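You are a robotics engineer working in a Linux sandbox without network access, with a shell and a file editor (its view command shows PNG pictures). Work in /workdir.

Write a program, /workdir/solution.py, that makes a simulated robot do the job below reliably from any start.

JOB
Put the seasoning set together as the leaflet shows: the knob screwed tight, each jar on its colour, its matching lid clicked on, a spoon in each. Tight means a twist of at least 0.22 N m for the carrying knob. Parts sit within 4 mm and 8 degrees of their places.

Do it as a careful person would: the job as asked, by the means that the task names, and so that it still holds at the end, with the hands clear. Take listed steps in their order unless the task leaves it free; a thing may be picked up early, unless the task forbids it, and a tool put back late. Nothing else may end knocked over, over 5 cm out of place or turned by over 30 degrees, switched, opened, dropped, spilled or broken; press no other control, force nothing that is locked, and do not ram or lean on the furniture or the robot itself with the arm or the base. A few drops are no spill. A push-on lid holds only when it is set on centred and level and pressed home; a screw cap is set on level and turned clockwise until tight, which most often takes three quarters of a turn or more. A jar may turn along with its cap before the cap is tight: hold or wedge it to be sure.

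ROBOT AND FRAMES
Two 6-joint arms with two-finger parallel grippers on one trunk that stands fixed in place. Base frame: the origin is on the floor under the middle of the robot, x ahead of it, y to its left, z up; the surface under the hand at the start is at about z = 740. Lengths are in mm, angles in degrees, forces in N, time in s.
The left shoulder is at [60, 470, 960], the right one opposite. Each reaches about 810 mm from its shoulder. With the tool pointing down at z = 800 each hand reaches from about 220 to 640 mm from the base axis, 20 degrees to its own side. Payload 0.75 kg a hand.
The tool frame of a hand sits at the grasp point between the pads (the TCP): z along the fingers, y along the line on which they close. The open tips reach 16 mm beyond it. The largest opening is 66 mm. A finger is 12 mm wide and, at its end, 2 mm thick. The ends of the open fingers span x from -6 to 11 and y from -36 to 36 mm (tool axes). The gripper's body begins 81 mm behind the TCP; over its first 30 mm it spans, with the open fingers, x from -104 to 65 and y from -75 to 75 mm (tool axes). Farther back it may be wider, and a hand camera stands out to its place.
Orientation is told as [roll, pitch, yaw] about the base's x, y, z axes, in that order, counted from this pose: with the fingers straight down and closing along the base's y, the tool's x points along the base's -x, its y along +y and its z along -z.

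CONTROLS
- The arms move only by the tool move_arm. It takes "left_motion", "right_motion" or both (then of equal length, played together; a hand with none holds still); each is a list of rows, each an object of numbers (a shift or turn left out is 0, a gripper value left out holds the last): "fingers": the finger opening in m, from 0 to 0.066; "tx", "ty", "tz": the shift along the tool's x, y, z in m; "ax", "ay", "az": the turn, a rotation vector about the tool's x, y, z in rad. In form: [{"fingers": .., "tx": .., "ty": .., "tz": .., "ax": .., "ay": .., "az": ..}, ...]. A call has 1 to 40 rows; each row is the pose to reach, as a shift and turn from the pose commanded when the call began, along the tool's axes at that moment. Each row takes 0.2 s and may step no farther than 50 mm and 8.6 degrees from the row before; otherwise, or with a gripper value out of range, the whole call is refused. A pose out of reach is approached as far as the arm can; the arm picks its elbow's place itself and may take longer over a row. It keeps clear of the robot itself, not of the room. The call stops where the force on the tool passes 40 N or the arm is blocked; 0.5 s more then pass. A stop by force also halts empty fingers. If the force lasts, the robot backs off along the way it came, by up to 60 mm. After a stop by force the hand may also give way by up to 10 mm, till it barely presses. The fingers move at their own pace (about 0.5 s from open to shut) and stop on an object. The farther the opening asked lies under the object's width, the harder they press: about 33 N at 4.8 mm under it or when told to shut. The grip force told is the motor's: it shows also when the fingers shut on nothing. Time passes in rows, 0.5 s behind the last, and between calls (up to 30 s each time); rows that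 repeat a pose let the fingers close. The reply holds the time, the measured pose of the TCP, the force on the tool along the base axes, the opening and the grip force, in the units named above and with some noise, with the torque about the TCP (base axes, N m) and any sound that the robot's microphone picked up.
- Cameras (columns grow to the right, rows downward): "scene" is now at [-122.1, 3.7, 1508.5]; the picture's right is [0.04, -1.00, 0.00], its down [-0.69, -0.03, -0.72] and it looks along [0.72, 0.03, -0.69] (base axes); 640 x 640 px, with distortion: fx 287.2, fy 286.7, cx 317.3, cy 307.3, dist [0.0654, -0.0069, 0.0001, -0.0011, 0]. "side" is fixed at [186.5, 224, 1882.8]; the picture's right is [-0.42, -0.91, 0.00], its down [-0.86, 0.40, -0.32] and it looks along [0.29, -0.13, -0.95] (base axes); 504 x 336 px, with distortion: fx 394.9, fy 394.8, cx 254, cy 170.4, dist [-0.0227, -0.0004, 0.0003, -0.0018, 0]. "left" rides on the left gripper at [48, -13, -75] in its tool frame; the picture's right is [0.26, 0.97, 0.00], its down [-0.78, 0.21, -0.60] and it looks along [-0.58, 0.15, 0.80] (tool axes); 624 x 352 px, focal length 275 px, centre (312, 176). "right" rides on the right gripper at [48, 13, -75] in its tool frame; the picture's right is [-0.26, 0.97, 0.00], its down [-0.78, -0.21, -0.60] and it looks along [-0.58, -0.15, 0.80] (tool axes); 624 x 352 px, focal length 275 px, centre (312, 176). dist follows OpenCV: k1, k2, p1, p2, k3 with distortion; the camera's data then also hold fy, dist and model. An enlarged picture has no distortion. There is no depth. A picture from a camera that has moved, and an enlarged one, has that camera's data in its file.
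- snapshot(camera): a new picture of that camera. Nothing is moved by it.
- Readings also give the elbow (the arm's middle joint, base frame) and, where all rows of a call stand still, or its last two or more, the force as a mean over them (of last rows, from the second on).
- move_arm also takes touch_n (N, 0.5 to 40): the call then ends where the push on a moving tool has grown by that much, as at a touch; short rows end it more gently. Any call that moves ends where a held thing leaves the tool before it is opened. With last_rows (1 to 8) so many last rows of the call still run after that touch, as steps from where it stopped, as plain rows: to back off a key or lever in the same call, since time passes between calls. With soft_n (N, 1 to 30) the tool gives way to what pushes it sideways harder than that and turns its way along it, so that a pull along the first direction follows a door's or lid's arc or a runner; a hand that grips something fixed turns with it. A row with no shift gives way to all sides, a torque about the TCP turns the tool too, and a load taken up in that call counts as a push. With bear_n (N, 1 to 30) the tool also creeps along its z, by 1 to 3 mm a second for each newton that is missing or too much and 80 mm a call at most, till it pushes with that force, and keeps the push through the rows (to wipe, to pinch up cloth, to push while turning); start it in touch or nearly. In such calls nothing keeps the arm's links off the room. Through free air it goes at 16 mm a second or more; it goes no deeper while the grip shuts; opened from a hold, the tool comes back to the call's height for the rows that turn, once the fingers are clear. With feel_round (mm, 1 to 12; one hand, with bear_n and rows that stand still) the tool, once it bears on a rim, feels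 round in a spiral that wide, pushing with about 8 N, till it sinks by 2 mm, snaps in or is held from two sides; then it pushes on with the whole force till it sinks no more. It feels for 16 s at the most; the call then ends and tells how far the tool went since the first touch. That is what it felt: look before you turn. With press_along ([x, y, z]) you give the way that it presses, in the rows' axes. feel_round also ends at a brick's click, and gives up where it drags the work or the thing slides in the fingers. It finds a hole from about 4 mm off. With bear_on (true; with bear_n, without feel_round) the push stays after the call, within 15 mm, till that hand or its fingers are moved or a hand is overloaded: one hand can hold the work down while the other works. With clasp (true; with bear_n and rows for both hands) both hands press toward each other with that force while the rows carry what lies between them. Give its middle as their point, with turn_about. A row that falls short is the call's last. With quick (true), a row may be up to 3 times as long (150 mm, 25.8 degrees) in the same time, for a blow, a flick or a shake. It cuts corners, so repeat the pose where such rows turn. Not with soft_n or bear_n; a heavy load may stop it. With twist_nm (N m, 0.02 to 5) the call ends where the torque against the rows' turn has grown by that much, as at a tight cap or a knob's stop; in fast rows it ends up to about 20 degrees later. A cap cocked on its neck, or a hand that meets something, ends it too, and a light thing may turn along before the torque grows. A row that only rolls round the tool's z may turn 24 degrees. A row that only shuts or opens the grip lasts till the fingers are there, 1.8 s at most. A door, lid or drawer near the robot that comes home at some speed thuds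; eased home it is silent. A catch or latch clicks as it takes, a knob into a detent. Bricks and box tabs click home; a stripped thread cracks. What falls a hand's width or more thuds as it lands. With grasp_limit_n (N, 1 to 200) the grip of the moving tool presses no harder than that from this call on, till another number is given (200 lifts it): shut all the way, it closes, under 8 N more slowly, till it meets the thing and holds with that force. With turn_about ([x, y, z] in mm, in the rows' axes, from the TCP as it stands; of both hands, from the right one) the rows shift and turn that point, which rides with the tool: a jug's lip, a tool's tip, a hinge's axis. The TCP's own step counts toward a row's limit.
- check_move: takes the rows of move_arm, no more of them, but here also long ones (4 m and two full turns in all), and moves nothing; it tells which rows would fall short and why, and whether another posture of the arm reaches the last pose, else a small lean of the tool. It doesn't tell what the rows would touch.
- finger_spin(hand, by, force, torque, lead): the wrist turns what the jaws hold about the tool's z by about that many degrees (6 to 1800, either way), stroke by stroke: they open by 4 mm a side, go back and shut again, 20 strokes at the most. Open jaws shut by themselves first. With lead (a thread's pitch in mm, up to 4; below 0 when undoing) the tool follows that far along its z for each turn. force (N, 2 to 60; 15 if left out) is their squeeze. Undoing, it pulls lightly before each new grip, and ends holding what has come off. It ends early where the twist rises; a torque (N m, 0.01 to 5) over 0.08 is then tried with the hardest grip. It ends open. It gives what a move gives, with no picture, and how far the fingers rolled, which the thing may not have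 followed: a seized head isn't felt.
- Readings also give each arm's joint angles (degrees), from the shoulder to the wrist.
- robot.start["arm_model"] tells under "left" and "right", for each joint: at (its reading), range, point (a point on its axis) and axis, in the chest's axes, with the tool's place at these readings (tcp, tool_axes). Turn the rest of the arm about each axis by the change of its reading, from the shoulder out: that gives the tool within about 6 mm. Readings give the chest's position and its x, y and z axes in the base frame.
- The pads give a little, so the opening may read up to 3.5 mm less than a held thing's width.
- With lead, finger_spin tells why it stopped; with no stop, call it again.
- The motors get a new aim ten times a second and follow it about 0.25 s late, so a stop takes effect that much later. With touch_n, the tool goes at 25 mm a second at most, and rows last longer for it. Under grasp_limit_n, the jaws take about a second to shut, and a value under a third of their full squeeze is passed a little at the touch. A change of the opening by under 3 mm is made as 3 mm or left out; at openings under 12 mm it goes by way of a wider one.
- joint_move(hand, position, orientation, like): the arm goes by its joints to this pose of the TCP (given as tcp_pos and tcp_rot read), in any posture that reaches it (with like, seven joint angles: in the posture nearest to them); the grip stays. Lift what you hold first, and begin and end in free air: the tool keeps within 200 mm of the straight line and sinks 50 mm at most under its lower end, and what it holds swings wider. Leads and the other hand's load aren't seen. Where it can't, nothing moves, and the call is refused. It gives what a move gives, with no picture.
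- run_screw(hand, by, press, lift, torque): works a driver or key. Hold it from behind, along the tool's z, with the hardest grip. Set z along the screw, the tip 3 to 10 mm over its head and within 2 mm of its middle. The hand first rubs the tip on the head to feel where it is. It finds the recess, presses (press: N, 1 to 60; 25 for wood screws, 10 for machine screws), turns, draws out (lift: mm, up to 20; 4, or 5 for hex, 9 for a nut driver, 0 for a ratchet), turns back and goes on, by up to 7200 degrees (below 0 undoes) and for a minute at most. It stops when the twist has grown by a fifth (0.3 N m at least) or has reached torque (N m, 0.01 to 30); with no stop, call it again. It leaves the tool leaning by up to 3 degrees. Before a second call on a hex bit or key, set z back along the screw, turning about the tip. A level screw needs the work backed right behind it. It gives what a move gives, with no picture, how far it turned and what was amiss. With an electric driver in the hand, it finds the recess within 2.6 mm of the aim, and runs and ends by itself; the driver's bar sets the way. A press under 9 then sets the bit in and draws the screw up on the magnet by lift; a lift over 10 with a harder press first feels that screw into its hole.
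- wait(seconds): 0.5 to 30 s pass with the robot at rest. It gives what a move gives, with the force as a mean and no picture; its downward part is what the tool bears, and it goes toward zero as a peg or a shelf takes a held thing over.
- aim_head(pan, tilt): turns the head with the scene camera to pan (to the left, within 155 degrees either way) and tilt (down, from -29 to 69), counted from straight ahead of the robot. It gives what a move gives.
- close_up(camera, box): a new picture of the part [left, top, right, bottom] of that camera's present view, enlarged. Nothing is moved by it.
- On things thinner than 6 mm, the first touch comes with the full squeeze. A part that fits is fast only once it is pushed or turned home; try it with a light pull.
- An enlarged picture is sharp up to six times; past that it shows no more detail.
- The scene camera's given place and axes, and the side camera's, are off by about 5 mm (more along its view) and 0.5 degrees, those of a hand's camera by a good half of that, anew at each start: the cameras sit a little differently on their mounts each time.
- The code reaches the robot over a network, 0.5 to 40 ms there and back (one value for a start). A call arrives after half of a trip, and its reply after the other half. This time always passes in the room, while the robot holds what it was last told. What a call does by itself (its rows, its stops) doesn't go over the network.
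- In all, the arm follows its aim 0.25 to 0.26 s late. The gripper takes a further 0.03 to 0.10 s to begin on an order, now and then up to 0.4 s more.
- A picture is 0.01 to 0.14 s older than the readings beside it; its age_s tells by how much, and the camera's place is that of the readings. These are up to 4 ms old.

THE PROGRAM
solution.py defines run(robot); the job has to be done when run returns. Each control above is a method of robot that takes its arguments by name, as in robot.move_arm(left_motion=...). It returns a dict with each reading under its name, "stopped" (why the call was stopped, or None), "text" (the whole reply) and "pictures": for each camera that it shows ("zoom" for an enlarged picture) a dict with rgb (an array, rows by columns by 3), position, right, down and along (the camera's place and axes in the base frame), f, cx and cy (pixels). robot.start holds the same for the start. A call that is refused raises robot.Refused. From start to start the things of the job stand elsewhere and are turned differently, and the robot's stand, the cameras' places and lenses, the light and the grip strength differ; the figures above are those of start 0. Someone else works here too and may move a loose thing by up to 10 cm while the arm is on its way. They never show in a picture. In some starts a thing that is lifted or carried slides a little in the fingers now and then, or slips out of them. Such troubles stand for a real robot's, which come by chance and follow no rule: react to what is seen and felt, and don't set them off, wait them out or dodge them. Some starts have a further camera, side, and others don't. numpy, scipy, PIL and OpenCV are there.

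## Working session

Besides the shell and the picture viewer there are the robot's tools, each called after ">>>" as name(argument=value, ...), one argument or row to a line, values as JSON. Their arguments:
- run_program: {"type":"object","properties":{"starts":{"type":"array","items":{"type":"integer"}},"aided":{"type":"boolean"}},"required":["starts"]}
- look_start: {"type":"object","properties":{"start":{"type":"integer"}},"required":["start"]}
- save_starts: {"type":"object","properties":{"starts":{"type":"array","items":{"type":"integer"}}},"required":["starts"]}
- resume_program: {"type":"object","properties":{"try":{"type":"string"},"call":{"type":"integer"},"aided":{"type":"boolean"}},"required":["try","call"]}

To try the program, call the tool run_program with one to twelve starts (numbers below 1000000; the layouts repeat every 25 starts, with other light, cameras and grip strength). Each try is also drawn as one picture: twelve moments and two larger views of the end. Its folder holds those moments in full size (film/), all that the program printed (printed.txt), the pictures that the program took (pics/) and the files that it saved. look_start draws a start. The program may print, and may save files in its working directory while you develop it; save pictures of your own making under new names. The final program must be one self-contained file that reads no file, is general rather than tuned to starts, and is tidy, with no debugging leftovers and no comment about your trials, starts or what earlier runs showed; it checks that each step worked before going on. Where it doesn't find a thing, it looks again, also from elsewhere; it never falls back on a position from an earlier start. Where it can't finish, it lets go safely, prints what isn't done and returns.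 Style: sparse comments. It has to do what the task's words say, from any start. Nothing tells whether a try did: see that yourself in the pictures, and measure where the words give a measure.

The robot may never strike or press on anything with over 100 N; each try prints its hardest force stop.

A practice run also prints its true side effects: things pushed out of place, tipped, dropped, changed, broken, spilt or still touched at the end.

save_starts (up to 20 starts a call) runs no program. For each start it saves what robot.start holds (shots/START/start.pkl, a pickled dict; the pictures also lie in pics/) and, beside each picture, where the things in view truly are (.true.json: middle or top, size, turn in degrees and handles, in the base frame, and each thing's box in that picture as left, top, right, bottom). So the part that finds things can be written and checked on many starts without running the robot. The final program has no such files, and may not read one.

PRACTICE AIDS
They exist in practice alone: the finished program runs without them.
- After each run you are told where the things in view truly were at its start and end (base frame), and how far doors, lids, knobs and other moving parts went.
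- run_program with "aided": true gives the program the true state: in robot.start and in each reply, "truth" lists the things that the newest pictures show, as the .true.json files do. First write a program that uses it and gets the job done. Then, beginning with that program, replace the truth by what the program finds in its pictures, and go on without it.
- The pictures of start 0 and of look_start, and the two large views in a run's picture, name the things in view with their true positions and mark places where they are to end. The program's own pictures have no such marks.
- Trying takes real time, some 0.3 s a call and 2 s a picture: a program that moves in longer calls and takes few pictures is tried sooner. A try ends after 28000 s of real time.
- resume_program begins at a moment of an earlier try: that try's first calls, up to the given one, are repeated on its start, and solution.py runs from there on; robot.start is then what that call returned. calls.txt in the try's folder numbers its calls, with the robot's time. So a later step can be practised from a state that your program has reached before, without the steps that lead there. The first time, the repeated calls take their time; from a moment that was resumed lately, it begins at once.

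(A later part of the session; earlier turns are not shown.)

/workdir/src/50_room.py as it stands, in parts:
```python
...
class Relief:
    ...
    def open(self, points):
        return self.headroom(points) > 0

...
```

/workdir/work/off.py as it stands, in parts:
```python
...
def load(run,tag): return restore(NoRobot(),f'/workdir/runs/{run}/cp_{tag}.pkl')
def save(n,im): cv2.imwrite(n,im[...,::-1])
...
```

View /workdir/runs/071_start184/film.png

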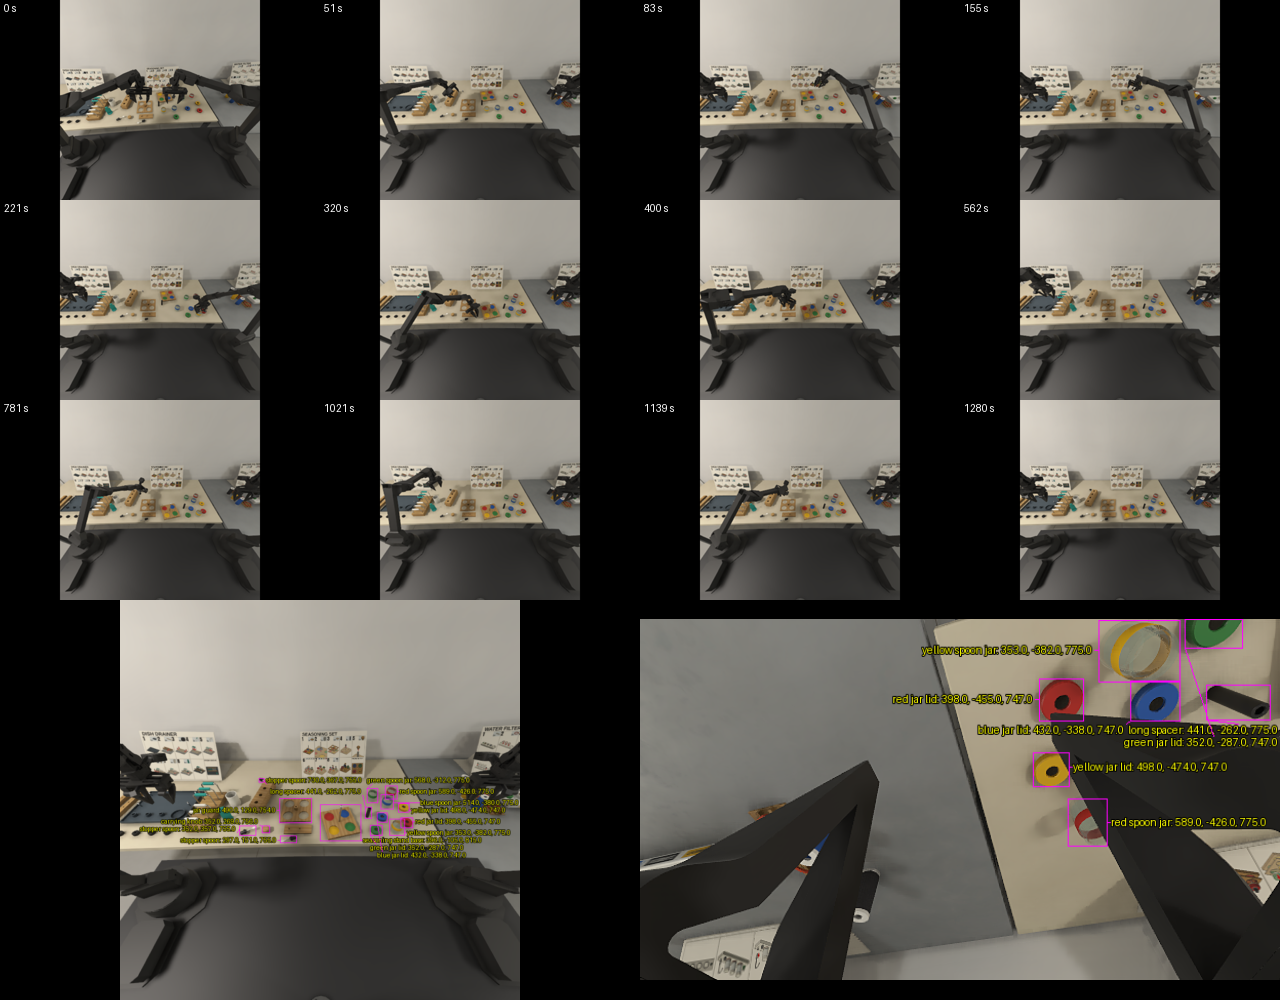

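```bash
cd /workdir && cat src/70_hands.py 2>/dev/null | head -460 || ls src
```

```text
# ---------------------------------------------------------------- picking and placing

STEEP = (0, 10, 20, 28, -10, -20, -30)
TILTS = STEEP + (36, 42, 46, 49, 52, -42, -49)
OUTSTRETCHED = (54, 56, 58, 60, 64, -52, -54, -56, -58, -60)
UNDER = tuple(range(90, 271, 10))
ASKEW = tuple(sign * tilt for tilt in range(46, 157, 5) for sign in (1, -1))
SPOON_GRIPS = {'stem': ASKEW, 'cornered stem': ASKEW, 'spoon': ASKEW}
Goal = collections.namedtuple('Goal', 'poses costs hovers')
Plan = collections.namedtuple('Plan', 'cost arm grip grasp')


def grasps(grip, tilts):
    """Tool poses in a part's frame, by tilt from its axis and turn about it. The guard's hub holds in eight turns."""
    (height, depth), tilts = GRIPS[grip][:2], np.asarray(tilts, float)[:, None]
    if grip == 'lid':
        height = height + 1.6 * ramp(np.abs(tilts), 10, 36)[..., None]
    R = rot(2, TURNS[3::6] if grip == 'guard' else TURNS) @ rot(1, 180 - tilts)
    return pose(UP * height - R @ (0 if grip == 'knob' else 3, 0, 16 - depth), R)


def usual_grips(thing):
    return SPOON_GRIPS if thing.kind == 'spoon' else {thing.kind: TILTS + OUTSTRETCHED * bool(thing.upright)}


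def opening(grip, share=1.0):
    return min(GRIPS[grip][2] + share * GRIPS[grip][3], WIDE)


def crowding(clearance):
    return np.interp(clearance, (-5, 0, 2, 4, 8, 12, 18, 26), (np.inf, 40, 12, 5, 2, 0.8, 0.3, 0))


def corners(thing):
    return apply(thing.world, list(itertools.product(*zip(thing.shape.lo, thing.shape.hi))))


class Hands(Eyes):
    """What the two arms do with single things."""

    reserved = np.zeros(CELLS, bool)

    def rate(self, arm, poses, width, relief, via=(), load=0.0):
        """The cost of each pose: infinite if it, or one on the way to it, is out of reach or blocked."""
        cost = np.full(poses.shape[:-2], np.inf)
        able = np.all([arm.reaches(T) for T in (poses, *via)], 0)
        if able.any():
            cost[able] = crowding(relief.clearance(arm.outline(poses[able], width, False))) + 8 * arm.balks(poses[able])
            cost[able] += sum(strain(arm.ik(T[able]), load) for T in (poses, *via)) / 1.5
        return cost

    def rate_take(self, arm, thing, grip, G, relief):
        T = thing.grounded(self.surface) @ G
        cost = self.rate(arm, T, opening(grip), relief, [shifted(T, 30 * UP)], WEIGHTS.get(grip, 0))
        cost += 2 * ~arm.reaches(backed(T, 70)) + 2.5 * thing.peered_into(apply(T, arm.mount[:3, 3]))
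        cost += 5 * (grip == 'spoon' and not thing.upright) + 6 * (grip == 'cornered stem')
        return cost + (np.arccos(np.clip(-T[..., 2, 2], -1, 1)) / DEG / 30) ** 2 + (T[..., 2, 1] / 0.25) ** 2

    def rate_put(self, arm, goal, grip, G, relief):
        G = G[..., None, :, :]
        cost = self.rate(arm, goal.poses @ G, opening(grip, 0.6), relief, [goal.hovers @ G], WEIGHTS.get(grip, 0))
        return goal.costs + cost + (np.maximum(62 - arm.ik(goal.hovers @ G)[..., 2], 0) / 8) ** 2

    def around(self, thing):
        """What is in the way of taking a thing; after some failures the fingers may brush it."""
        return Relief(cv2.erode(self.heights([thing]), None, iterations=min(self.failures // 2, 2)))

    def plan(self, thing, goal, arms, grips):
        """The best arm and grasp for bringing a thing to the goal, if there is any."""
        relief, best = self.around(thing), None
        for arm, (grip, tilts) in itertools.product(arms, grips.items()):
            G = grasps(grip, tilts)
            cost = self.varied(self.rate_take(arm, thing, grip, G, relief))
            keep = np.isfinite(cost) & (cost.argsort(1).argsort(1) < max(2, 500 // len(goal.poses) if goal else 1))
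            keep &= cost < cost.min() + 15
            G, cost = G[keep], cost[keep]
            if len(G) and goal:
                cost += self.rate_put(arm, goal, grip, G, relief).min(1)
            if len(G) and cost.min() < (best.cost if best else np.inf):
                best = Plan(cost.min(), arm, grip, G[np.argmin(cost)])
        return best

    def rate_goal(self, arm, goal):
        return self.rate_put(arm, goal, arm.hold, inv(arm.held.T), self.relief())

    def room(self, without):
        """For each cell, the distance to the nearest obstacle or to the table's edge."""
        free = (self.heights(without) == 0) & ~self.reserved & (grown(1 - self.surface, 4) == 0)
        return cv2.distanceTransform(np.uint8(free), cv2.DIST_L2, 5) * CELL

    def free_places(self, thing, arm, user, stances=None):
        """Places on the table where one arm can put the thing so that the user can take it well."""
        spots, room = GRID[::4, ::4].reshape(-1, 3), self.room(self.group(thing))
        spare = room[cells(spots)] - (40 if thing.kind == 'spoon' else thing.shape.hi[0])
        cost = np.interp(spare, (8, 15, 25, 45), (np.inf, 6, 2.5, 0)) + 0.006 * norm(spots - thing.pos)
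        cost += (np.maximum(user.radial(spots) - 490, 0) / 60) ** 2 + (np.maximum(300 - spots[:, 0], 0) / 40) ** 2
        cost += (np.maximum(arm.radial(spots) - 600, 0) / 50) ** 2 + (np.maximum(300 - user.radial(spots), 0) / 30) ** 2
        cost += self.varied(8 * (user.radial(spots) > 545))
        cost[(arm.radial(spots) > 700) | (norm((spots - thing.pos)[:, :2]) < (80 if thing.parent else 30))] = np.inf
        if stances is None:
            stances = thing.stances()[1][::2] if thing.kind == 'spoon' else flat(0, 0, TURNS[::2], 0)
        poses, costs = [], []
        for _ in range(6):
            i = np.argmin(cost)
            poses += list(shifted(stances, spots[i]))
            costs += [cost[i]] * len(stances)
            cost[norm(spots - spots[i]) < 45] = np.inf
        poses = np.array(poses)
        spare = room[cells(apply(poses, thing.shape.cloud(10.0)))].min(1)
        return Goal(poses, costs + crowding(spare - 3), shifted(poses, 25 * UP))

    def sight(self, arm, thing, shift):
        """Measures a thing on the table from where the hand is; returns the view."""
        view, last = arm.view(None if thing.upright else close_round(thing)), thing.T
        outlines, _ = fit([(view, [thing], 2 * shift)], {thing: thing.resting(shift)}, self.things)
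        self.note('sight ' + thing.name, view, outlines, (thing.T - last)[:3, 3].round(1))
        if support(outlines) < 0.42 - 0.02 * min(self.failures, 3):
            thing.T = last
            if thing.kind != 'stand':
                self.lose(thing)
            raise Mishap(f'the {thing.name} is not where it was')
        return view

    def check_neighbours(self, view, thing):
        """Measures the things next to this one, and makes sure that those in plain view have not been moved."""
        for other in self.others(thing):
            last, rest, apart = other.T, self.others(other), norm(other.middle - thing.middle) - other.shape.radius
            if other.parent is None and apart < 160:
                points = apply(last, next(iter(other.looks.values())).core_and_halo()[0])
                plain = (view.visible(points, rest, -1.0) & view.inside(view.project(points))).mean() > 0.5
                score = refine([view], other, rest, 5)
                self.note('neighbour ' + other.name, None, [], plain, round(score, 2), round(apart))
                if score < FOUND + 0.1 or apart > 70:
                    other.T = last
                if plain and score < 0.15 and not other.doubtful:
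                    other.doubtful = True
                    raise Mishap(f'the {other.name} has been moved')

    def play(self, arm, amount):
        """How the held thing may have moved between the fingers."""
        thing = arm.held
        basis = freedom((amount, 0.25, amount), (0.3, amount, 0.3 + amount / 4))
        return thing.unturned(adjoint(inv(thing.T) @ pose(PADS)) @ basis)

    def holds(self, arm):
        return abs(arm.width - GRIPS[arm.hold][2] + 1.2) < (2.4 if 'stem' in arm.hold else 3.5)

    def find_swing(self, arm, views):
        """Where a view does not bear out the hold, tries whether the thing has swung or slid far; tells if so."""
        thing, last = arm.held, arm.held.T
        watched = views[-1].camera is not arm.camera

        def agreement(enough=35):
            outlines = [Outline(view, thing, self.things) for view in views]
            return min(o.support() * ramp(o.view.inside(o.uv).sum(), 10, enough) for o in outlines)

        turns = (10, 20, 32, 45, 60, 75) if thing.kind == 'spoon' else (10, 20, 32, 45, 60)
        guesses = [pose(PADS, rot(1, sign * turn)) @ pose(-PADS) @ last for turn in turns for sign in (1, -1)]
        guesses += [backed(last, slide) for slide in (7, -7, 13, -13, 19, -19) if watched]
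        results = [(max(agreement(12) + 0.15, 0.5 if watched else 0.65), last)]
        for thing.T in guesses if agreement() < (0.4 if watched else 0.45) else ():
            for amount in (4, 1.5):
                fit([(view, [thing], 2 * amount + 1) for view in views], {thing: self.play(arm, amount)}, self.things)
            results.append((agreement(), thing.T))
        thing.T = max(results, key=lambda r: r[0])[1]
        self.note('swing', None, None, np.round([r[0] for r in results], 2), to_twist(inv(last) @ thing.T)) if len(results) > 1 else 0  #!
        return thing.T is not last

    def check_hold(self, arm):
        """Makes sure that the thing is still in the fingers and sees how it sits there; tells whether it has swung."""
        thing, before, results = arm.held, arm.held.T, []
        if not self.holds(arm):
            raise Mishap(f'the {thing.name} is not in the hand')
        view = arm.view()
        for amount, radius, trusted in ((0.8, 0, 0.18), (4, 9, 0)):
            thing.T = before
            outlines, _ = fit([(view, [thing], radius)], {thing: self.play(arm, amount)}, self.things)
            results.append((support(outlines) + trusted, thing.T))
        thing.T = max(results, key=lambda r: r[0])[1]
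        self.note('hold ' + thing.name, view, [Outline(view, thing, self.things)], to_twist(inv(before) @ thing.T), np.round([r[0] for r in results], 2))
        return self.find_swing(arm, [view])

    def close_on(self, arm, thing, grip, G):
        """Goes the last stretch to the grasp and shuts the fingers; tries less deep if they meet a wider part."""
        arm.trim()
        for back in (0, 5):
            T = backed(thing.world @ G, back)
            arm.move(T, 12)
            miss = (inv(arm.tool.T) @ T)[:3, 3]
            arm.grip(0)
            arm.hold, width = grip, arm.width
            self.note('gripped', None, None, thing.name, arm.width, miss.round(1))
            if self.holds(arm):
                return shifted(inv(G), miss * (1, 0, 1))
            arm.grip(opening(grip))
            if not 0 < width - GRIPS[grip][2] < 9 or grip != 'spoon':
                break
        arm.move(backed(T, 30), 15)
        thing.doubtful = True
        raise Mishap(f'the fingers missed the {thing.name}')

    def pull(self, arm, thing):
        """The freest way to slide a heavy thing in to where the shoulder can lift it."""
        turns, heights = np.arange(-40, 41, 10.0), self.heights(self.group(thing))
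        inward = unit((arm.shoulder - thing.pos) * (1, 1, 0)) * max(arm.radial(thing.pos) - 625, 0)
        ways = rot(2, turns) @ inward / np.cos(turns * DEG)[:, None]
        room = cv2.distanceTransform(np.uint8(heights == 0), cv2.DIST_L2, 5) * CELL
        spare = np.minimum(room[cells(apply(thing.world, thing.shape.cloud(10.0)) + ways[:, None])], 12)
        return ways[np.argmax(spare.min(1) + 10 * spare.mean(1) - np.abs(turns) / 20)]

    def pick(self, thing, plan):
        """Looks at the thing and lifts it as planned. Does nothing more if the look shows the plan to be poor."""
        _, arm, grip, G = plan
        self.park(arm.other)
        before = self.rate_take(arm, thing, grip, G, self.around(thing))
        self.look_at(arm, thing, np.array([shifted(backed(thing.world @ G, back), UP * rise)
                                           for rise in (0, 25, 50, 80) for back in (70, 100, 130, 40, 10)]))
        self.check_neighbours(self.sight(arm, thing, 10), thing)
        if self.rate_take(arm, thing, grip, G, self.around(thing)) > before + 6:
            return False
        T = thing.world @ G
        self.travel(arm, backed(T, 35) if arm.reaches(backed(T, 35)) else shifted(T, 30 * UP), opening(grip))
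        if 'stem' not in grip:
            self.sight(arm, thing, 3)
        thing.T = self.close_on(arm, thing, grip, G)
        thing.parent, arm.held, arm.load = arm.tool, thing, WEIGHTS.get(grip, 0)
        arm.lift(25, aside=self.pull(arm, thing) if grip == 'stand' else 0)
        self.check_hold(arm)
        return True

    def release(self, arm, parent=None):
        thing, arm.load = arm.held, 0
        arm.rest()
        thing.attach(parent)
        arm.held = None
        arm.grip(opening(arm.hold, 0.6))

    def stand_off(self, arm, T):
        """A pose straight behind this one from which the hand can travel, clear of the other arm."""
        poses = np.array([backed(T, back) for back in range(70, 161, 30)])
        return poses[np.argmax(arm.other.gap(arm.outline(poses, WIDE)))]

    def plan_handover(self, giver, goal):
        """Where the giver should hold the thing out, and how the other hand should take it for the goal."""
        thing, taker, grip = giver.held, giver.other, giver.held.kind
        G = grasps(grip, (0,) if grip == 'knob' else TILTS if grip == 'spoon' else STEEP)[:, ::2].reshape(-1, 4, 4)
        giving = cKDTree(apply(inv(thing.T), gripper_points(opening(giver.hold, 0.6))))
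        gap = giving.query(apply(G, gripper_points(opening(grip))))[0].min(1)
        cost = crowding(gap - 3) + (np.arccos(-G[:, 2, 2].clip(-1, 1)) / DEG / 25) ** 2
        G, cost = G[np.argsort(cost)[:60]], np.sort(cost)[:60]
        cost += self.rate_put(taker, goal, grip, G, self.relief()).min(1)
        grid = np.array(list(itertools.product(TURNS[::2], range(15, 100, 20), TURNS[::2])), float)
        R = rot(2, grid[:, 0]) @ rot(1, 180 - grid[:, 1]) @ rot(2, grid[:, 2])
        spots = np.array(list(itertools.product((340, 420), (-60, 0, 60), (1010, 1060))), float)
        offers = pose(spots[:, None], R).reshape(-1, 4, 4)
        offers = offers[giver.reaches(offers) & giver.reaches(backed(offers, 160))]

        def awkward(arm, T):
            return strain(arm.ik(T)) + 12 * np.maximum(arm.sign * T[..., 1, 2] + 0.3, 0)

        offers = offers[np.argsort(awkward(giver, offers))[:2500]]
        takes = (offers @ thing.T)[:, None] @ G
        cost = cost + awkward(giver, offers)[:, None] + awkward(taker, takes)
        cost += 4 * np.maximum(takes[..., 2, 2] + 0.3, 0)
        cost[~(taker.reaches(takes) & taker.reaches(backed(takes, 160)))] = np.inf
        i, k = np.unravel_index(np.argmin(self.varied(cost)), cost.shape)
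        self.note('handover', None, None, thing.name, cost[i, k].round(1), offers[i][:3, 2:].T.round(2).tolist(), takes[i, k][:3, 2].round(2), G[k][:3, 2].round(2))
        if not np.isfinite(cost[i, k]):
            raise Mishap(f'the {thing.name} cannot be passed to the other hand')
        return offers[i], G[k]

    def reach_for(self, taker, G):
        """Brings the open hand up to what the other one holds out; backs away if that has swung. Tells which."""
        giver, thing = taker.other, taker.other.held
        start = self.stand_off(taker, thing.world @ G)
        self.travel(taker, start, WIDE)
        for back, width in ((60, WIDE), (28, opening(thing.kind))):
            taker.move(backed(thing.world @ G, back), 15, width)
            view = taker.view()
            view.blockers = list(taker.fingers.values())
            fit([(view, [thing, *giver.fingers.values()], back / 5)],
                {giver.tool: freedom(back / 15, 0.7), thing: self.play(giver, 0.7)}, giver.body)
            outlines = [Outline(view, b, giver.body) for b in (thing, *giver.fingers.values())]  #!
            self.note('take ' + thing.name, view, outlines, to_twist(inv(giver.fk(giver.q)) @ giver.tool.T))
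            view.blockers += giver.body
            if self.find_swing(giver, [view]):
                taker.move(start, 15)
                self.park(taker)
                return False
        return True

    def hand_over(self, giver, goal):
        thing, taker = giver.held, giver.other
        for _ in range(4):
            offer, G = self.plan_handover(giver, goal)
            self.travel(giver, offer)
            if not self.check_hold(giver) and self.reach_for(taker, G):
                break
        else:
            raise Mishap(f'the {thing.name} keeps swinging in the fingers')
        grasped = self.close_on(taker, thing, thing.kind, G)
        self.release(giver, taker.tool)
        thing.T, taker.held, taker.load = grasped, thing, WEIGHTS.get(thing.kind, 0)
        giver.move(self.stand_off(giver, giver.fk(giver.goal)), 20)
        self.park(giver)
        self.check_hold(taker)
        return taker

    def carry(self, arm, goal):
        """Brings the held thing over that pose of the goal which suits the hold; tells which it is."""
        for _ in range(3):
            cost = self.rate_goal(arm, goal)
            if not np.isfinite(cost.min()):
                break
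            self.travel(arm, goal.hovers[np.argmin(cost)] @ inv(arm.held.T))
            if not self.check_hold(arm):
                return np.argmin(cost)
        raise Mishap(f'the {arm.held.name} cannot be put down as it is held')

    def set_down(self, arm, goal):
        thing, target = arm.held, goal.poses[self.carry(arm, goal)]
        arm.trim()
        arm.move(shifted(target @ inv(thing.T), -2 * UP), 8)
        self.release(arm)
        thing.T = shifted(target, (thing.pos - target[:3, 3]) * (1, 1, 0))
        arm.lift(25)

    def put_aside(self, arm):
        """Frees the hand if there is room: rests the thing properly if the hold allows, else lowers it as it hangs."""
        thing, goal = arm.held, self.free_places(arm.held, arm, arm)
        if np.isfinite(self.rate_goal(arm, goal).min()):
            self.set_down(arm, goal)
        elif thing.kind not in PERIODS:
            tilts = np.array([0.0, 25, 45, -25, -45])[:, None]
            tools = pose(R=rot(2, TURNS[::4]) @ rot(1, 180 - tilts)).reshape(-1, 4, 4)
            hanging = tools @ thing.T
            lowest = np.minimum(apply(hanging, thing.shape.cloud(5.0))[..., 2].min(1) - 2,
                                apply(tools, gripper_points(WIDE))[..., 2].min(1) - 12)
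            stances = shifted(hanging, -apply(hanging, thing.shape.middle) * (1, 1, 0) - np.outer(lowest, UP))
            goal = self.free_places(thing, arm, arm, stances)
            self.set_down(arm, goal._replace(costs=goal.costs + apply(goal.poses, thing.shape.middle)[:, 2] / 3))
            self.lose(thing)

    def relocate(self, thing, user, depth=0):
        """Puts the thing where the user can take it easily, standing it up if it has fallen over."""
        for _ in range(3):
            self.make_sure_of(thing)
            goals = {arm: self.free_places(thing, arm, user) for arm in self.arms}
            grips = usual_grips(thing)
            plans = [p for arm, goal in goals.items() if (p := self.plan(thing, goal, [arm], grips))]
            if thing.fallen and (p := self.plan(thing, None, self.arms, {thing.kind + ' foot': UNDER})):
                plans.append(p._replace(cost=p.cost + 20))
            if not plans:
                break
            plan = min(plans, key=lambda p: p.cost)
            self.note('relocate', None, None, thing.name, plan.arm.side, plan.grip, round(plan.cost, 1))
            if self.pick(thing, plan):
                arm = plan.arm if plan.grip in grips else self.hand_over(plan.arm, goals[plan.arm.other])
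                return self.set_down(arm, goals[arm])
        if depth or not self.failures:
            thing.doubtful = True
            raise Mishap(f'the {thing.name} cannot be taken where it is')
        self.free_up(thing)

    def grip_cost(self, thing, without=()):
        """How hard it would be for any hand to take the thing, were those others not there."""
        grips = {thing.kind + ' foot': UNDER} if thing.fallen else usual_grips(thing)
        things, self.things = self.things, [t for t in self.things if t not in without]
        plan = self.plan(thing, None, self.arms, grips)
        self.things = things
        return plan.cost if plan else np.inf

    def free_up(self, thing):
        """Makes room to grip a thing: moves a part next to it away if that helps, else nudges it."""
        near = [t for t in self.others(thing)
                if t.parent is None and t.kind not in PERIODS and norm(t.middle - thing.middle) < 130]
        if not near or self.failures % 4 == 0 or self.grip_cost(thing, near) > 30:
            return self.nudge(thing)
        other = min(near, key=lambda t: self.varied(norm(t.middle - thing.middle) / 10 - t.shape.hi[2] / 10))
        self.relocate(other, min(self.arms, key=lambda a: a.radial(other.pos)), 1)

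    def nudge(self, thing):
        """Pushes a thing slowly with shut fingers to where it can be gripped."""
        last, middle, points = thing.T, thing.middle, apply(thing.grounded(self.surface), thing.shape.cloud())
        before, after, brink = self.around(None), self.around(thing), blur(1 - self.surface, 6)
        R = (rot(2, TURNS[::4]) @ rot(1, 180 - np.arange(-45.0, 46, 15)[:, None])).reshape(-1, 3, 3)
        top, pushes = points[:, 2].max(), []
        for way, by in itertools.product(rot(2, TURNS[::2]) @ (1, 0, 0), (40, 70)):
            thing.T = shifted(last, by * way)
            blocked = any(after.heights[cells(points + step * way)].any() for step in (40, by))
            blocked |= brink[cells(thing.middle)] > brink[cells(middle)] + 0.05
            gain = np.inf if blocked else self.grip_cost(thing) + by / 20
            thing.T = last
            for arm, (level, gap) in itertools.product(self.arms, (((2 * TABLE + top) / 3, 10), (top - 6, 5))):
                behind = ((points[points[:, 2] > level] - middle) @ way).min() - gap
                starts = pose(np.r_[(middle + behind * way)[:2], level] - R @ (3, 0, 16), R)
                ends = shifted(starts, (by + gap) * way)
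                cost = self.rate(arm, starts, 0, before, [shifted(starts, 50 * UP)]) + self.rate(arm, ends, 0, after)
                pushes.append((self.varied(gain + cost.min() - gap), arm, starts[cost.argmin()], by * way, gap * way))
        cost, arm, start, shift, gap = min(pushes, key=lambda push: push[0])
        self.note('nudge', None, None, thing.name, round(cost, 1), arm.side, start[:3, 2:].T.round(2).tolist(), shift, gap)
        thing.doubtful = True
        if not np.isfinite(cost):
            raise Mishap(f'the {thing.name} can be neither taken nor pushed')
        self.park(arm.other)
        self.travel(arm, shifted(start, 50 * UP), 0)
        for height in (12, 0):
            arm.trim()
            arm.move(shifted(start, height * UP), 8)
        arm.move(shifted(start, shift + gap), 2)
        thing.T = shifted(last, shift)
        arm.lift(50, aside=-gap)

    def make_sure_of(self, thing):
        self.locate(thing)
        if thing.doubtful and thing.kind not in PERIODS:
            self.examine(thing)

    def fetch(self, thing, goal, arms, tilts, limit=14):
        """Gets the thing into one of these hands, held so that it can go to the goal."""
        for moves in range(6):
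            if self.holder(thing):
                return self.holder(thing)
            self.make_sure_of(thing)
            plan = self.plan(thing, goal, arms, {thing.kind: tilts})
            self.note('fetch', None, None, thing.name, plan and (plan.arm.side, round(float(plan.cost), 1), plan.grasp[:3, 2].round(2)))
            lying_spoon = thing.kind == 'spoon' and not thing.upright
            if plan and plan.cost < limit + 8 * moves:
                self.pick(thing, plan)
            elif lying_spoon and (plan := self.plan(thing, None, [self.left], SPOON_GRIPS)) and 'stem' in plan.grip:
                self.note('for handover', None, None, plan.arm.side, plan.grip, round(float(plan.cost), 1), (thing.world @ plan.grasp)[:3, 2].round(2))
                if self.pick(thing, plan):
                    self.hand_over(plan.arm, goal)
            else:
                user = min(arms, key=lambda a: a.radial(thing.pos))
                self.relocate(thing, user.other if thing.kind == 'spoon' else user)
        raise Mishap(f'there is no good way to take the {thing.name}')
```

```bash
cd /workdir && cat > work/sheet2.py <<'E'
import sys, glob, os, json
from PIL import Image, ImageDraw
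run, lo, hi, out = sys.argv[1], int(sys.argv[2]), int(sys.argv[3]), sys.argv[4]
fs=[f for f in sorted(glob.glob(run+'/pics/*.png'), key=lambda p:int(os.path.basename(p).split('_')[0])) if lo<=int(os.path.basename(f).split('_')[0])<=hi]
W,H=468,264; n=3
sheet=Image.new('RGB',(W*n,H*((len(fs)+n-1)//n)))
for i,f in enumerate(fs):
    im=Image.open(f).convert('RGB'); s=min(W/im.width,H/im.height); im=im.resize((int(im.width*s),int(im.height*s)))
    j=json.load(open(f[:-4]+'.json'))
    ImageDraw.Draw(im).text((3,3),os.path.basename(f)+' '+str([round(v) for v in j['position']]),fill=(255,0,255))
    sheet.paste(im,((i%n)*W,(i//n)*H))
sheet.save(out)
E
python3 work/sheet2.py runs/071_start184 195 234 /tmp/s1.png; sed -n 192,234p runs/071_start184/calls.txt | tr '\n' ';'; echo; ls runs/071_start179/pics | grep png | sed -n 40,130p | tr '\n' ' '
```

```text
192 342.5 s move_arm;193 343.6 s move_arm;194 343.6 s snapshot;195 346.6 s move_arm;196 347.3 s joint_move;197 348.3 s move_arm;198 352.1 s move_arm;199 352.1 s snapshot;200 356.8 s move_arm;201 356.8 s snapshot;202 360.5 s move_arm;203 360.5 s close_up;204 360.5 s close_up;205 360.5 s close_up;206 360.6 s close_up;207 360.6 s close_up;208 360.6 s close_up;209 360.6 s close_up;210 360.6 s close_up;211 363.6 s close_up;212 363.7 s close_up;213 363.7 s close_up;214 363.7 s close_up;215 363.7 s close_up;216 363.7 s close_up;217 363.8 s close_up;218 363.8 s close_up;219 371.2 s move_arm;220 371.2 s snapshot;221 377.1 s move_arm;222 381.0 s move_arm;223 381.0 s snapshot;224 386.1 s move_arm;225 389.9 s move_arm;226 389.9 s snapshot;227 395.5 s move_arm;228 399.8 s move_arm;229 399.8 s snapshot;230 403.4 s move_arm;231 403.4 s close_up;232 407.1 s move_arm;233 407.1 s close_up;234 414.9 s move_arm;
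077_right.png 079_right.png 085_right.png 087_right.png 094_right.png 096_right.png 102_right.png 104_right.png 112_right.png 114_right.png 120_right.png 122_right.png 130_zoom.png 131_zoom.png 132_zoom.png 133_zoom.png 134_zoom.png 135_zoom.png 136_zoom.png 137_zoom.png 140_left.png 142_left.png 147_left.png 150_left.png 159_right.png 161_right.png 166_right.png 169_right.png 171_right.png 172_zoom.png 178_right.png 184_zoom.png 185_zoom.png 186_zoom.png 187_zoom.png 188_zoom.png 189_zoom.png 190_zoom.png 191_zoom.png 194_right.png 196_right.png 201_right.png 203_right.png 211_zoom.png 212_zoom.png 213_zoom.png 214_zoom.png 215_zoom.png 216_zoom.png 217_zoom.png 218_zoom.png 220_right.png 222_right.png 227_right.png 229_right.png 232_right.png 233_zoom.png 236_right.png 237_zoom.png 245_right.png 250_left.png 252_left.png 257_left.png 259_left.png 262_left.png 263_zoom.png 266_left.png 267_zoom.png 275_left.png 280_right.png 282_right.png 287_right.png 289_right.png 291_right.png 292_zoom.png 296_right.png 297_zoom.png 305_right.png 310_right.png 312_right.png 317_right.png 319_right.png 321_right.png 322_zoom.png 325_right.png 326_zoom.png 334_right.png 346_right.png 357_right.png 369_right.png 381_right.png 
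```

View /tmp/s1.png

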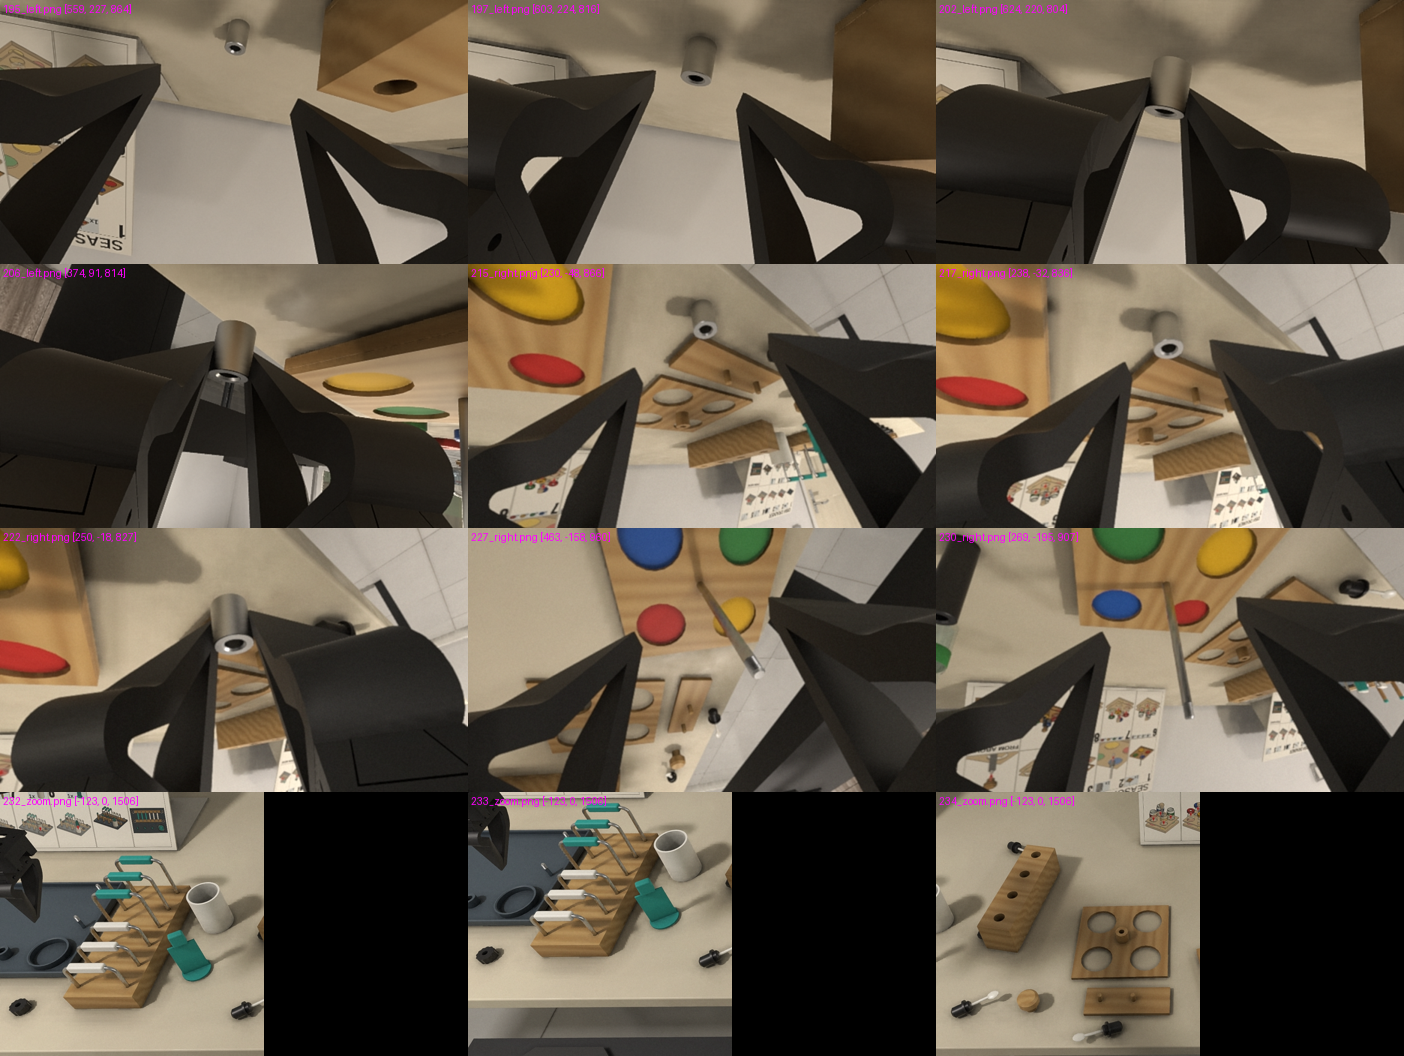

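```bash
cd /workdir && sed -n 1,330p src/80_job.py | cut -c1-170
```

```text
# ---------------------------------------------------------------- the job

# How high each part ends on what carries it, and how far above that it meets its opening.
LEVELS = {'short spacer': (PLATE_TOP, 132.5), 'guard': (PLATE_TOP + 22, 110.5), 'long spacer': (PLATE_TOP + 50, 82.5),
          'knob': (PLATE_TOP + 120, 12.5), 'jar': (SEAT_FLOOR, 32.8), 'lid': (60.7, 9.3), 'spoon': (-41, 55)}
SIDES = np.arange(0, 360, 90)
TIGHT, PRESSES = 0.43, (11, 7, 15)


class Job(Hands):
    def __init__(self, robot):
        super().__init__(robot)
        self.stock = [Thing(kind) for kind in ('stand', 'rack', 'guard', 'peg board')]
        self.stock += [Thing(kind, None, colour) for kind in ('lid', 'jar') for colour in COLOURS]
        self.stock += [Thing(kind) for kind in ('knob', 'long spacer') + ('spoon',) * 4 + ('short spacer',)]
        self.parts = {thing.name: thing for thing in self.stock}
        self.spoons = [thing for thing in self.stock if thing.kind == 'spoon']
        self.stand, self.guard, self.seats = self.parts['stand'], self.parts['guard'], {}
        self.gathered = self.stationed = self.tight = False

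    def look_round(self):
        """Finds the things afresh, calibrates the arms on them and maps what else is in the way."""
        self.park(*self.arms)
        self.things, self.missing, self.head = [], list(self.stock), None
        for thing in self.stock:
            thing.doubtful, thing.lost_at, thing.not_at = False, None, []
        view = self.overview()
        self.surface = table_top(view)
        self.take_stock(view)
        if self.stand not in self.things:
            raise Mishap('the stand is nowhere to be seen')
        self.clutter = map_clutter(view, [], self.things)
        for arm in self.arms:
            arm.adjust(np.zeros(6))
            self.calibrate_camera(arm)
        views = self.calibrate_arms(self.stand, view)
        marks = {thing: thing.pos for thing in self.things if thing.kind in ('stand', 'guard')}
        view = self.survey()
        if any(norm(thing.pos - place) > 7 for thing, place in marks.items()):
            raise Mishap('things were moved meanwhile')
        for each in views:
            self.take_stock(each, FOUND + 0.08)
        self.missing = [t for t in self.missing if t.kind not in ('rack', 'peg board')]
        self.surface, self.clutter = table_top(view), map_clutter(view, views, self.things)
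        self.read_seats(views + [view])

    def read_seats(self, views):
        """Tells which seat has which colour; what was seen before stands unless these views say otherwise."""
        disc = Shape().turned([(17, SEAT_FLOOR - 1), (17, SEAT_FLOOR + 1)]).core_and_halo()[0]
        shares = {(colour, seat): shown(views, colour, apply(self.stand.T, disc + (*seat, 0)))
                  + 0.08 * (self.seats.get(colour) == seat) for colour in COLOURS for seat in SEATS}
        order = max(itertools.permutations(SEATS), key=lambda seats: sum(map(shares.get, zip(COLOURS, seats))))
        self.seats = dict(zip(COLOURS, order))

    def gather(self):
        """Hunts for the parts that are hidden from the head, and looks closer at doubtful ones."""
        for _ in range(2):
            if self.missing:
                self.hunt(list(self.missing), self.survey(), all)
            unfound = len(self.missing)
            for thing in [t for t in self.things if t.doubtful and t.kind not in PERIODS]:
                with contextlib.suppress(Mishap):
                    self.examine(thing)
            if len(self.missing) == unfound:
                break
        self.gathered = True

    def in_the_way(self, station, margin=32):
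        loose = [t for t in self.things if t.kind not in PERIODS and t.parent is None]
        return [t for t in loose if np.abs(apply(inv(station) @ t.T, t.shape.cloud(7.0))[:, :2]).max(1).min()
                < 83 + min(margin, 17 if t.kind in ('spoon', 'short spacer') else 32)]

    def choose_station(self):
        """A place for the stand where the right hand reaches it from straight above, and the left one at a slant."""
        self.reserved = np.zeros(CELLS, bool)
        room = self.room([t for t in self.things if t.kind not in PERIODS] + [self.stand])
        plate = self.stand.shape.cloud(10.0)

        def cost(T):
            right, left = self.right.radial(T[:3, 3]), self.left.radial(T[:3, 3])
            reach = (max(right - 495, 0) / 14) ** 2 + (max(left - 660, 0) / 18) ** 2
            spare = room[cells(apply(T, plate))].min()
            askew = abs(wrap(heading(T[:3, 0]) - heading(T[:3, 3] - self.right.shoulder), 90)) / 15
            return reach + askew + np.interp(spare, (0, 6, 15, 30), (100, 6, 1, 0)) + 0.7 * len(self.in_the_way(T))

        return min((flat(x, y, heading(np.array([x, y, 0]) - self.right.shoulder) + turn) for turn in (0, 22, 45, 67)
                    for x in range(320, 470, 10) for y in range(-200, -10, 10)), key=cost)

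    def bring_stand(self):
        """Clears a place within good reach and moves the stand there."""
        stand = self.stand
        if not self.holder(stand):
            self.locate(stand)
            self.station = self.choose_station()
        arm = min(self.arms, key=lambda a: max(a.radial(stand.pos), 730) + a.sign)
        pulled = shifted(stand.world, self.pull(arm, stand))
        self.reserved = np.any([np.abs(apply(inv(T), GRID)[..., :2]).max(-1) < 112 for T in (self.station, pulled)], 0)
        self.note('station', None, None, self.station[:2, 3], [t.name for t in self.in_the_way(self.station)], (pulled - stand.world)[:2, 3])
        for thing in dict.fromkeys(self.in_the_way(self.station) + self.in_the_way(pulled, 3)):
            self.relocate(thing, self.left if thing.kind == 'spoon' else self.right)
        poses = self.station @ flat(0, 0, SIDES, 0)
        goal = Goal(poses, np.zeros(4), shifted(poses, 28 * UP))
        self.set_down(self.fetch(stand, goal, [arm], TILTS, np.inf), goal)
        self.reserved = np.abs(apply(inv(self.station), GRID)[..., :2]).max(-1) < 112
        self.read_seats([self.survey()])
        self.stationed = True

    def watch(self, arm, point):
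        """Brings the idle arm's camera to see, from the side, what the other holds over this point."""
        poses, cost = self.viewpoints(arm, point, 270, (35, 45, 55, 65))
        cameras, held = (poses @ arm.camera.T)[:, :3, 3], arm.other.held
        parallel = np.abs(unit((point - cameras)[:, :2]) @ unit((point - arm.other.camera.pos)[:2]))
        cost += 2 * parallel - 3 * poses[:, 2, 2]
        points = apply(held.world, held.shape.cloud(held.shape.radius / 3))
        points, bodies = np.vstack([points, points - 25 * UP]), self.built() + arm.other.body
        seen = np.array([view.visible(points, bodies, -1.0).mean() for view in map(arm.view_from, poses)])
        self.note('watch', None, None, seen[np.argmin(cost)].round(2), seen[np.argmin(cost - 6 * seen)].round(2), len(seen)) if len(poses) else 0  #!
        if len(poses):
            self.travel(arm, poses[np.argmin(cost - 6 * seen)], WIDE)
        return len(poses) > 0

    def built(self):
        return self.group(self.stand)

    def level_stand(self):
        """Lays the stand's model flat again, and tells how it may have moved."""
        self.stand.T = flat(*self.stand.pos[:2], heading(self.stand.T[:3, 0]))
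        free = {self.stand: freedom((4, 4, 1.5), (0.25, 0.25, 1.5))}
        if self.guard.parent is self.stand:
            free[self.guard] = freedom((0.2, 0.2, 0.1), (0.2, 0.2, 1))
        return free

    def measure(self, arm, place, watched):
        """Measures the held thing and its place together, by one camera or both."""
        thing, other = arm.held, arm.other
        views, free = [arm.view()], {**self.level_stand(), thing: self.play(arm, 1.0)}
        if place.parent is not self.stand:
            free[place.parent] = freedom((0.6, 0.6, 0.2), (0.3, 0.3, 0))
        if watched:
            views.append(other.view(np.vstack([corners(self.stand), corners(thing)])))
            free[other.tool] = freedom(3, 0.5)
        before = inv(place.world) @ thing.world  #!
        groups = [(view, bodies, 8) for view in views for bodies in (self.built(), [thing])]
        outlines, _ = fit(groups, free, self.things)
        if self.find_swing(arm, views):
            outlines, _ = fit(groups, {**free, thing: self.play(arm, 1.0)}, self.things)
        for v in views:  #!
            self.note('measure ' + thing.name, v, outlines, to_twist(inv(before) @ inv(place.world) @ thing.world))
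        if min(support([o for o in outlines if (o.body is thing) == held]) for held in (True, False)) < 0.35:
            raise Mishap(f'the {thing.name} or the stand does not look as it should')

    def lower(self, arm, place, height, pace, aside=(0, 0, 0)):
        """Brings the held thing to that height over its place."""
        arm.move(shifted(backed(place.world, -height), aside) @ inv(arm.held.T), pace)

    def sink(self, arm, place, *stages, play=7):
        """Lowers the held thing to each height at its pace, as long as it goes down freely."""
        for height, pace in stages:
            self.lower(arm, place, height, pace)
            self.note('down', None, None, height, arm.miss(arm.held.T[:3, 3]).round(1))
            if arm.miss(arm.held.T[:3, 3])[2] > play:
                raise Mishap(f'the {arm.held.name} is held up on its way in')

    def work_in(self, arm, place, height, play):
        """Moves a thing that rests on a rim about, till it is within that play of its height; tells whether it is."""
        thing = arm.held
        aim = backed(place.world, -height) @ inv(thing.T)
        if thing.kind == 'knob':
            paths = [aim @ thing.T @ flat(0, 0, 20 * np.sin(np.pi * eased(9)), 0) @ inv(thing.T)]
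        else:
            paths = [shifted(aim, rot(2, np.arange(k, k + 180, 22.5)) @ (1.2 + k / 240, 0, 0))
                     for k in range(0, 900, 180) if thing.kind != 'spoon']
        for k, path in enumerate(paths):
            if arm.miss(thing.T[:3, 3])[2] < play and (k or thing.kind != 'knob'):
                break
            arm.follow(arm.ik(path))
            self.note('work', None, None, arm.miss(thing.T[:3, 3]).round(1))
        return arm.miss(thing.T[:3, 3])[2] < play

    def enter(self, arm, place):
        """Lowers the held thing into the opening of its place; tries again where it catches."""
        thing, entry = arm.held, LEVELS[arm.held.kind][1]
        depth, play = {'jar': (13, 5), 'lid': (9, 6)}.get(thing.kind, (9, 5))
        watched = self.watch(arm.other, apply(place.world, (entry - 20) * UP))
        for aside in ((0, 0), (0, 0), (-2, 0), (2, 0), (0, 2), (0, -2)):
            aside = rot(2, arm.q[0]) @ (*aside, 0)
            self.measure(arm, place, watched)
            for height in (16, 10, 5):
                self.lower(arm, place, entry + height, 3, aside)
                self.note('stage', None, None, height, arm.miss(thing.T[:3, 3]).round(1))
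                arm.trim(thing.T[:3, 3], 0.8 if height > 10 else 0.6)
                if height == 10:
                    self.measure(arm, place, watched)
            self.lower(arm, place, entry - depth, 1.2, aside)
            self.note('in', None, None, arm.miss(thing.T[:3, 3]).round(1))
            if self.work_in(arm, Frame(shifted(place.world, aside)), entry - depth, play):
                return
            arm.lift(28 + depth, 12)
        raise Mishap(f'the {thing.name} does not go in')

    def bring(self, thing, carrier, arms, tilts=STEEP, drops=(0,)):
        """Fetches a part and starts it into its place; returns the arm, the place and how far it may drop there."""
        level, entry = LEVELS[thing.kind]
        spot = rot(2, self.skew() / 2)[:2, :2] @ self.seats[thing.colour] if thing.kind == 'jar' else (0, 0)
        turn, drop = np.array(list(itertools.product(SIDES if thing is self.guard else TURNS, drops)), float).T
        places = flat(*spot, turn, level)
        poses = carrier.world @ places
        goal = Goal(shifted(poses, np.outer(drop, UP)), drop / 12, shifted(poses, (entry + 28) * UP))
        arm = self.fetch(thing, goal, arms, tilts)
        thing.place = Frame(places[0], carrier)
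        i = self.carry(arm, goal)
        place = Frame(places[i], carrier)
        self.enter(arm, place)
        return arm, place, drop[i]

    def inspect(self, view, thing, shift=2.0, turn=2.0):
        """Measures a part on the stand; tells how well each body then agrees with the picture."""
        last = thing.T  #!
        free = {**self.level_stand(), thing: thing.unturned(freedom(shift, (2, 2, turn)))}
        outlines, _ = fit([(view, self.built(), 6), (view, [thing], 2 * shift)], free, self.things)
        self.note('inspect ' + thing.name, view, outlines, to_twist(inv(last) @ thing.T))
        return {body: support([o for o in outlines if o.body is body]) for body in self.built()}

    def confirm(self, arm, thing, place):
        """Checks that the part sits in its place, from several sides if in doubt. If not, it counts as loose again."""
        for look in range(3):
            thing.T = place
            if look:
                self.look_at(arm, thing)
            seen = self.inspect(arm.view(), thing)[thing] > 0.42
            if seen and norm((thing.T - place)[:3, 3]) < 6.5 and angle_between(thing.T[:3, 2], UP) < 7:
                thing.T = pose(place[:3, 3], rot(2, heading(thing.T[:3, 0])))
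                return
        if seen:
            thing.attach(None)
        else:
            self.lose(thing)
        raise Mishap(f'the {thing.name} is not in its place')

    def leave(self, arm, place):
        thing = arm.held
        self.release(arm, place.parent)
        thing.T = place.T
        arm.lift(55)
        self.confirm(arm, thing, place.T)

    def thread(self, thing):
        """Slides a spacer or the guard down the post."""
        arms = self.arms if thing is self.guard else [self.right]
        tilts = {'guard': TILTS, 'short spacer': STEEP + (36,), 'long spacer': (0, 10, 20, -10, -20, -30)}[thing.kind]
        arm, place, drop = self.bring(thing, self.stand, arms, tilts, (0, 12, 24, 36, 48))
        self.sink(arm, place, (drop + 10, 20), play=10)
        arm.trim(thing.T[:3, 3])
        self.sink(arm, place, (drop - 1, 4), play=10)
        self.note('down', None, None, drop, arm.miss(thing.T[:3, 3]).round(1))
        self.leave(arm, place)

    def skew(self):
        return wrap(heading(self.guard.T[:3, 0]), 90)

    def measure_skew(self, arm):
        """Measures how the guard and the stand under it are turned, trying other turns where they look wrong."""
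        view, stand, guard = arm.view(), self.stand, self.guard
        for part in (guard, stand):
            last, skew, results = stand.T, heading(guard.T[:3, 0]), []
            for turn in sorted(range(-42, 43, 7), key=abs):
                stand.T = last @ flat(0, 0, -turn * (part is stand), 0)
                guard.T = flat(0, 0, skew + turn, LEVELS['guard'][0])
                results.append((self.inspect(view, guard, 0.5, 3)[part], stand.T, guard.T))
                if results[-1][0] > 0.68:
                    break
            score, stand.T, guard.T = max(results, key=lambda r: r[0])
            guard.T = flat(0, 0, heading(guard.T[:3, 0]), LEVELS['guard'][0])
            if score < 0.42:
                raise Mishap(f'the {part.name} does not look as it should')

    def square_guard(self):
        """Nudges the guard near a corner with shut fingers until its holes are over the seats."""
        arm, guard = self.right, self.guard
        for _ in range(4):
            if abs(self.skew()) < 1.2:
                return
            self.park(arm.other)
            way = np.sign(self.skew())
            R = rot(2, 90 * way) @ TOOL_DOWN
            beside, touch = (flat(0, 0, SIDES, 0) @ pose((x, -68 * way, 13), R) for x in (96, 89))
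            side = np.argmin(self.varied(self.rate(arm, guard.world @ beside, 0, self.relief([guard, self.stand]))))
            self.travel(arm, shifted(guard.world @ beside[side], 35 * UP), 0)
            self.measure_skew(arm)
            pivot, turn = guard.world, 0
            for T in (beside[side], touch[side]):
                arm.trim()
                arm.move(pivot @ T, 8)
            for _ in range(5):
                skew = self.skew()
                if skew * way < 0.6:
                    break
                arm.follow(arm.ik(pivot @ flat(0, 0, turn - skew * eased(abs(skew) / 1.2), 0) @ touch[side]))
                turn, guard.T = turn - skew, guard.T @ flat(0, 0, -skew, 0)
                self.measure_skew(arm)
            arm.move(pivot @ flat(0, 0, turn, 0) @ beside[side], 8)
            arm.lift(50)
            self.measure_skew(arm)
        raise Mishap('the guard does not stay over the seats')

    def regrip_knob(self, knob, start=-160):
        """Turns the open hand back and shuts it centred on the knob; tells how far the knob has yet to go."""
        arm = self.right

        def grasp():
            return np.r_[arm.ik(pose(apply(knob.world, (0, 0, 32)), TOOL_DOWN))[:5], start]

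        if not arm.synced or norm(arm.tool.pos - knob.middle) > 30:
            self.travel(arm, shifted(arm.fk(grasp()), 40 * UP), opening('knob', 0.8))
            arm.move(arm.fk(grasp()), 10)
        arm.roll(start, 22)
        view = arm.view()
        if self.track(view, self.stand, 20) < 0.45:
            raise Mishap('the stand does not look as it should')
        free = {**self.level_stand(), knob: freedom((0.2, 0.2, 1.5), (0.3, 0.3, 0))}
        fit([(view, self.built(), 0)], free, self.things)
        outlines = [Outline(view, b, self.things) for b in self.built()]  #!
        self.note('knob', view, outlines, knob.T[:3, 3].round(1), round(self.skew(), 1))
        for _ in range(2):
            arm.follow([grasp()])
            arm.trim()
        arm.follow([grasp()])
        self.note('centred', None, None, arm.miss().round(1))
        arm.grip(0)
        arm.hold = 'knob'
```

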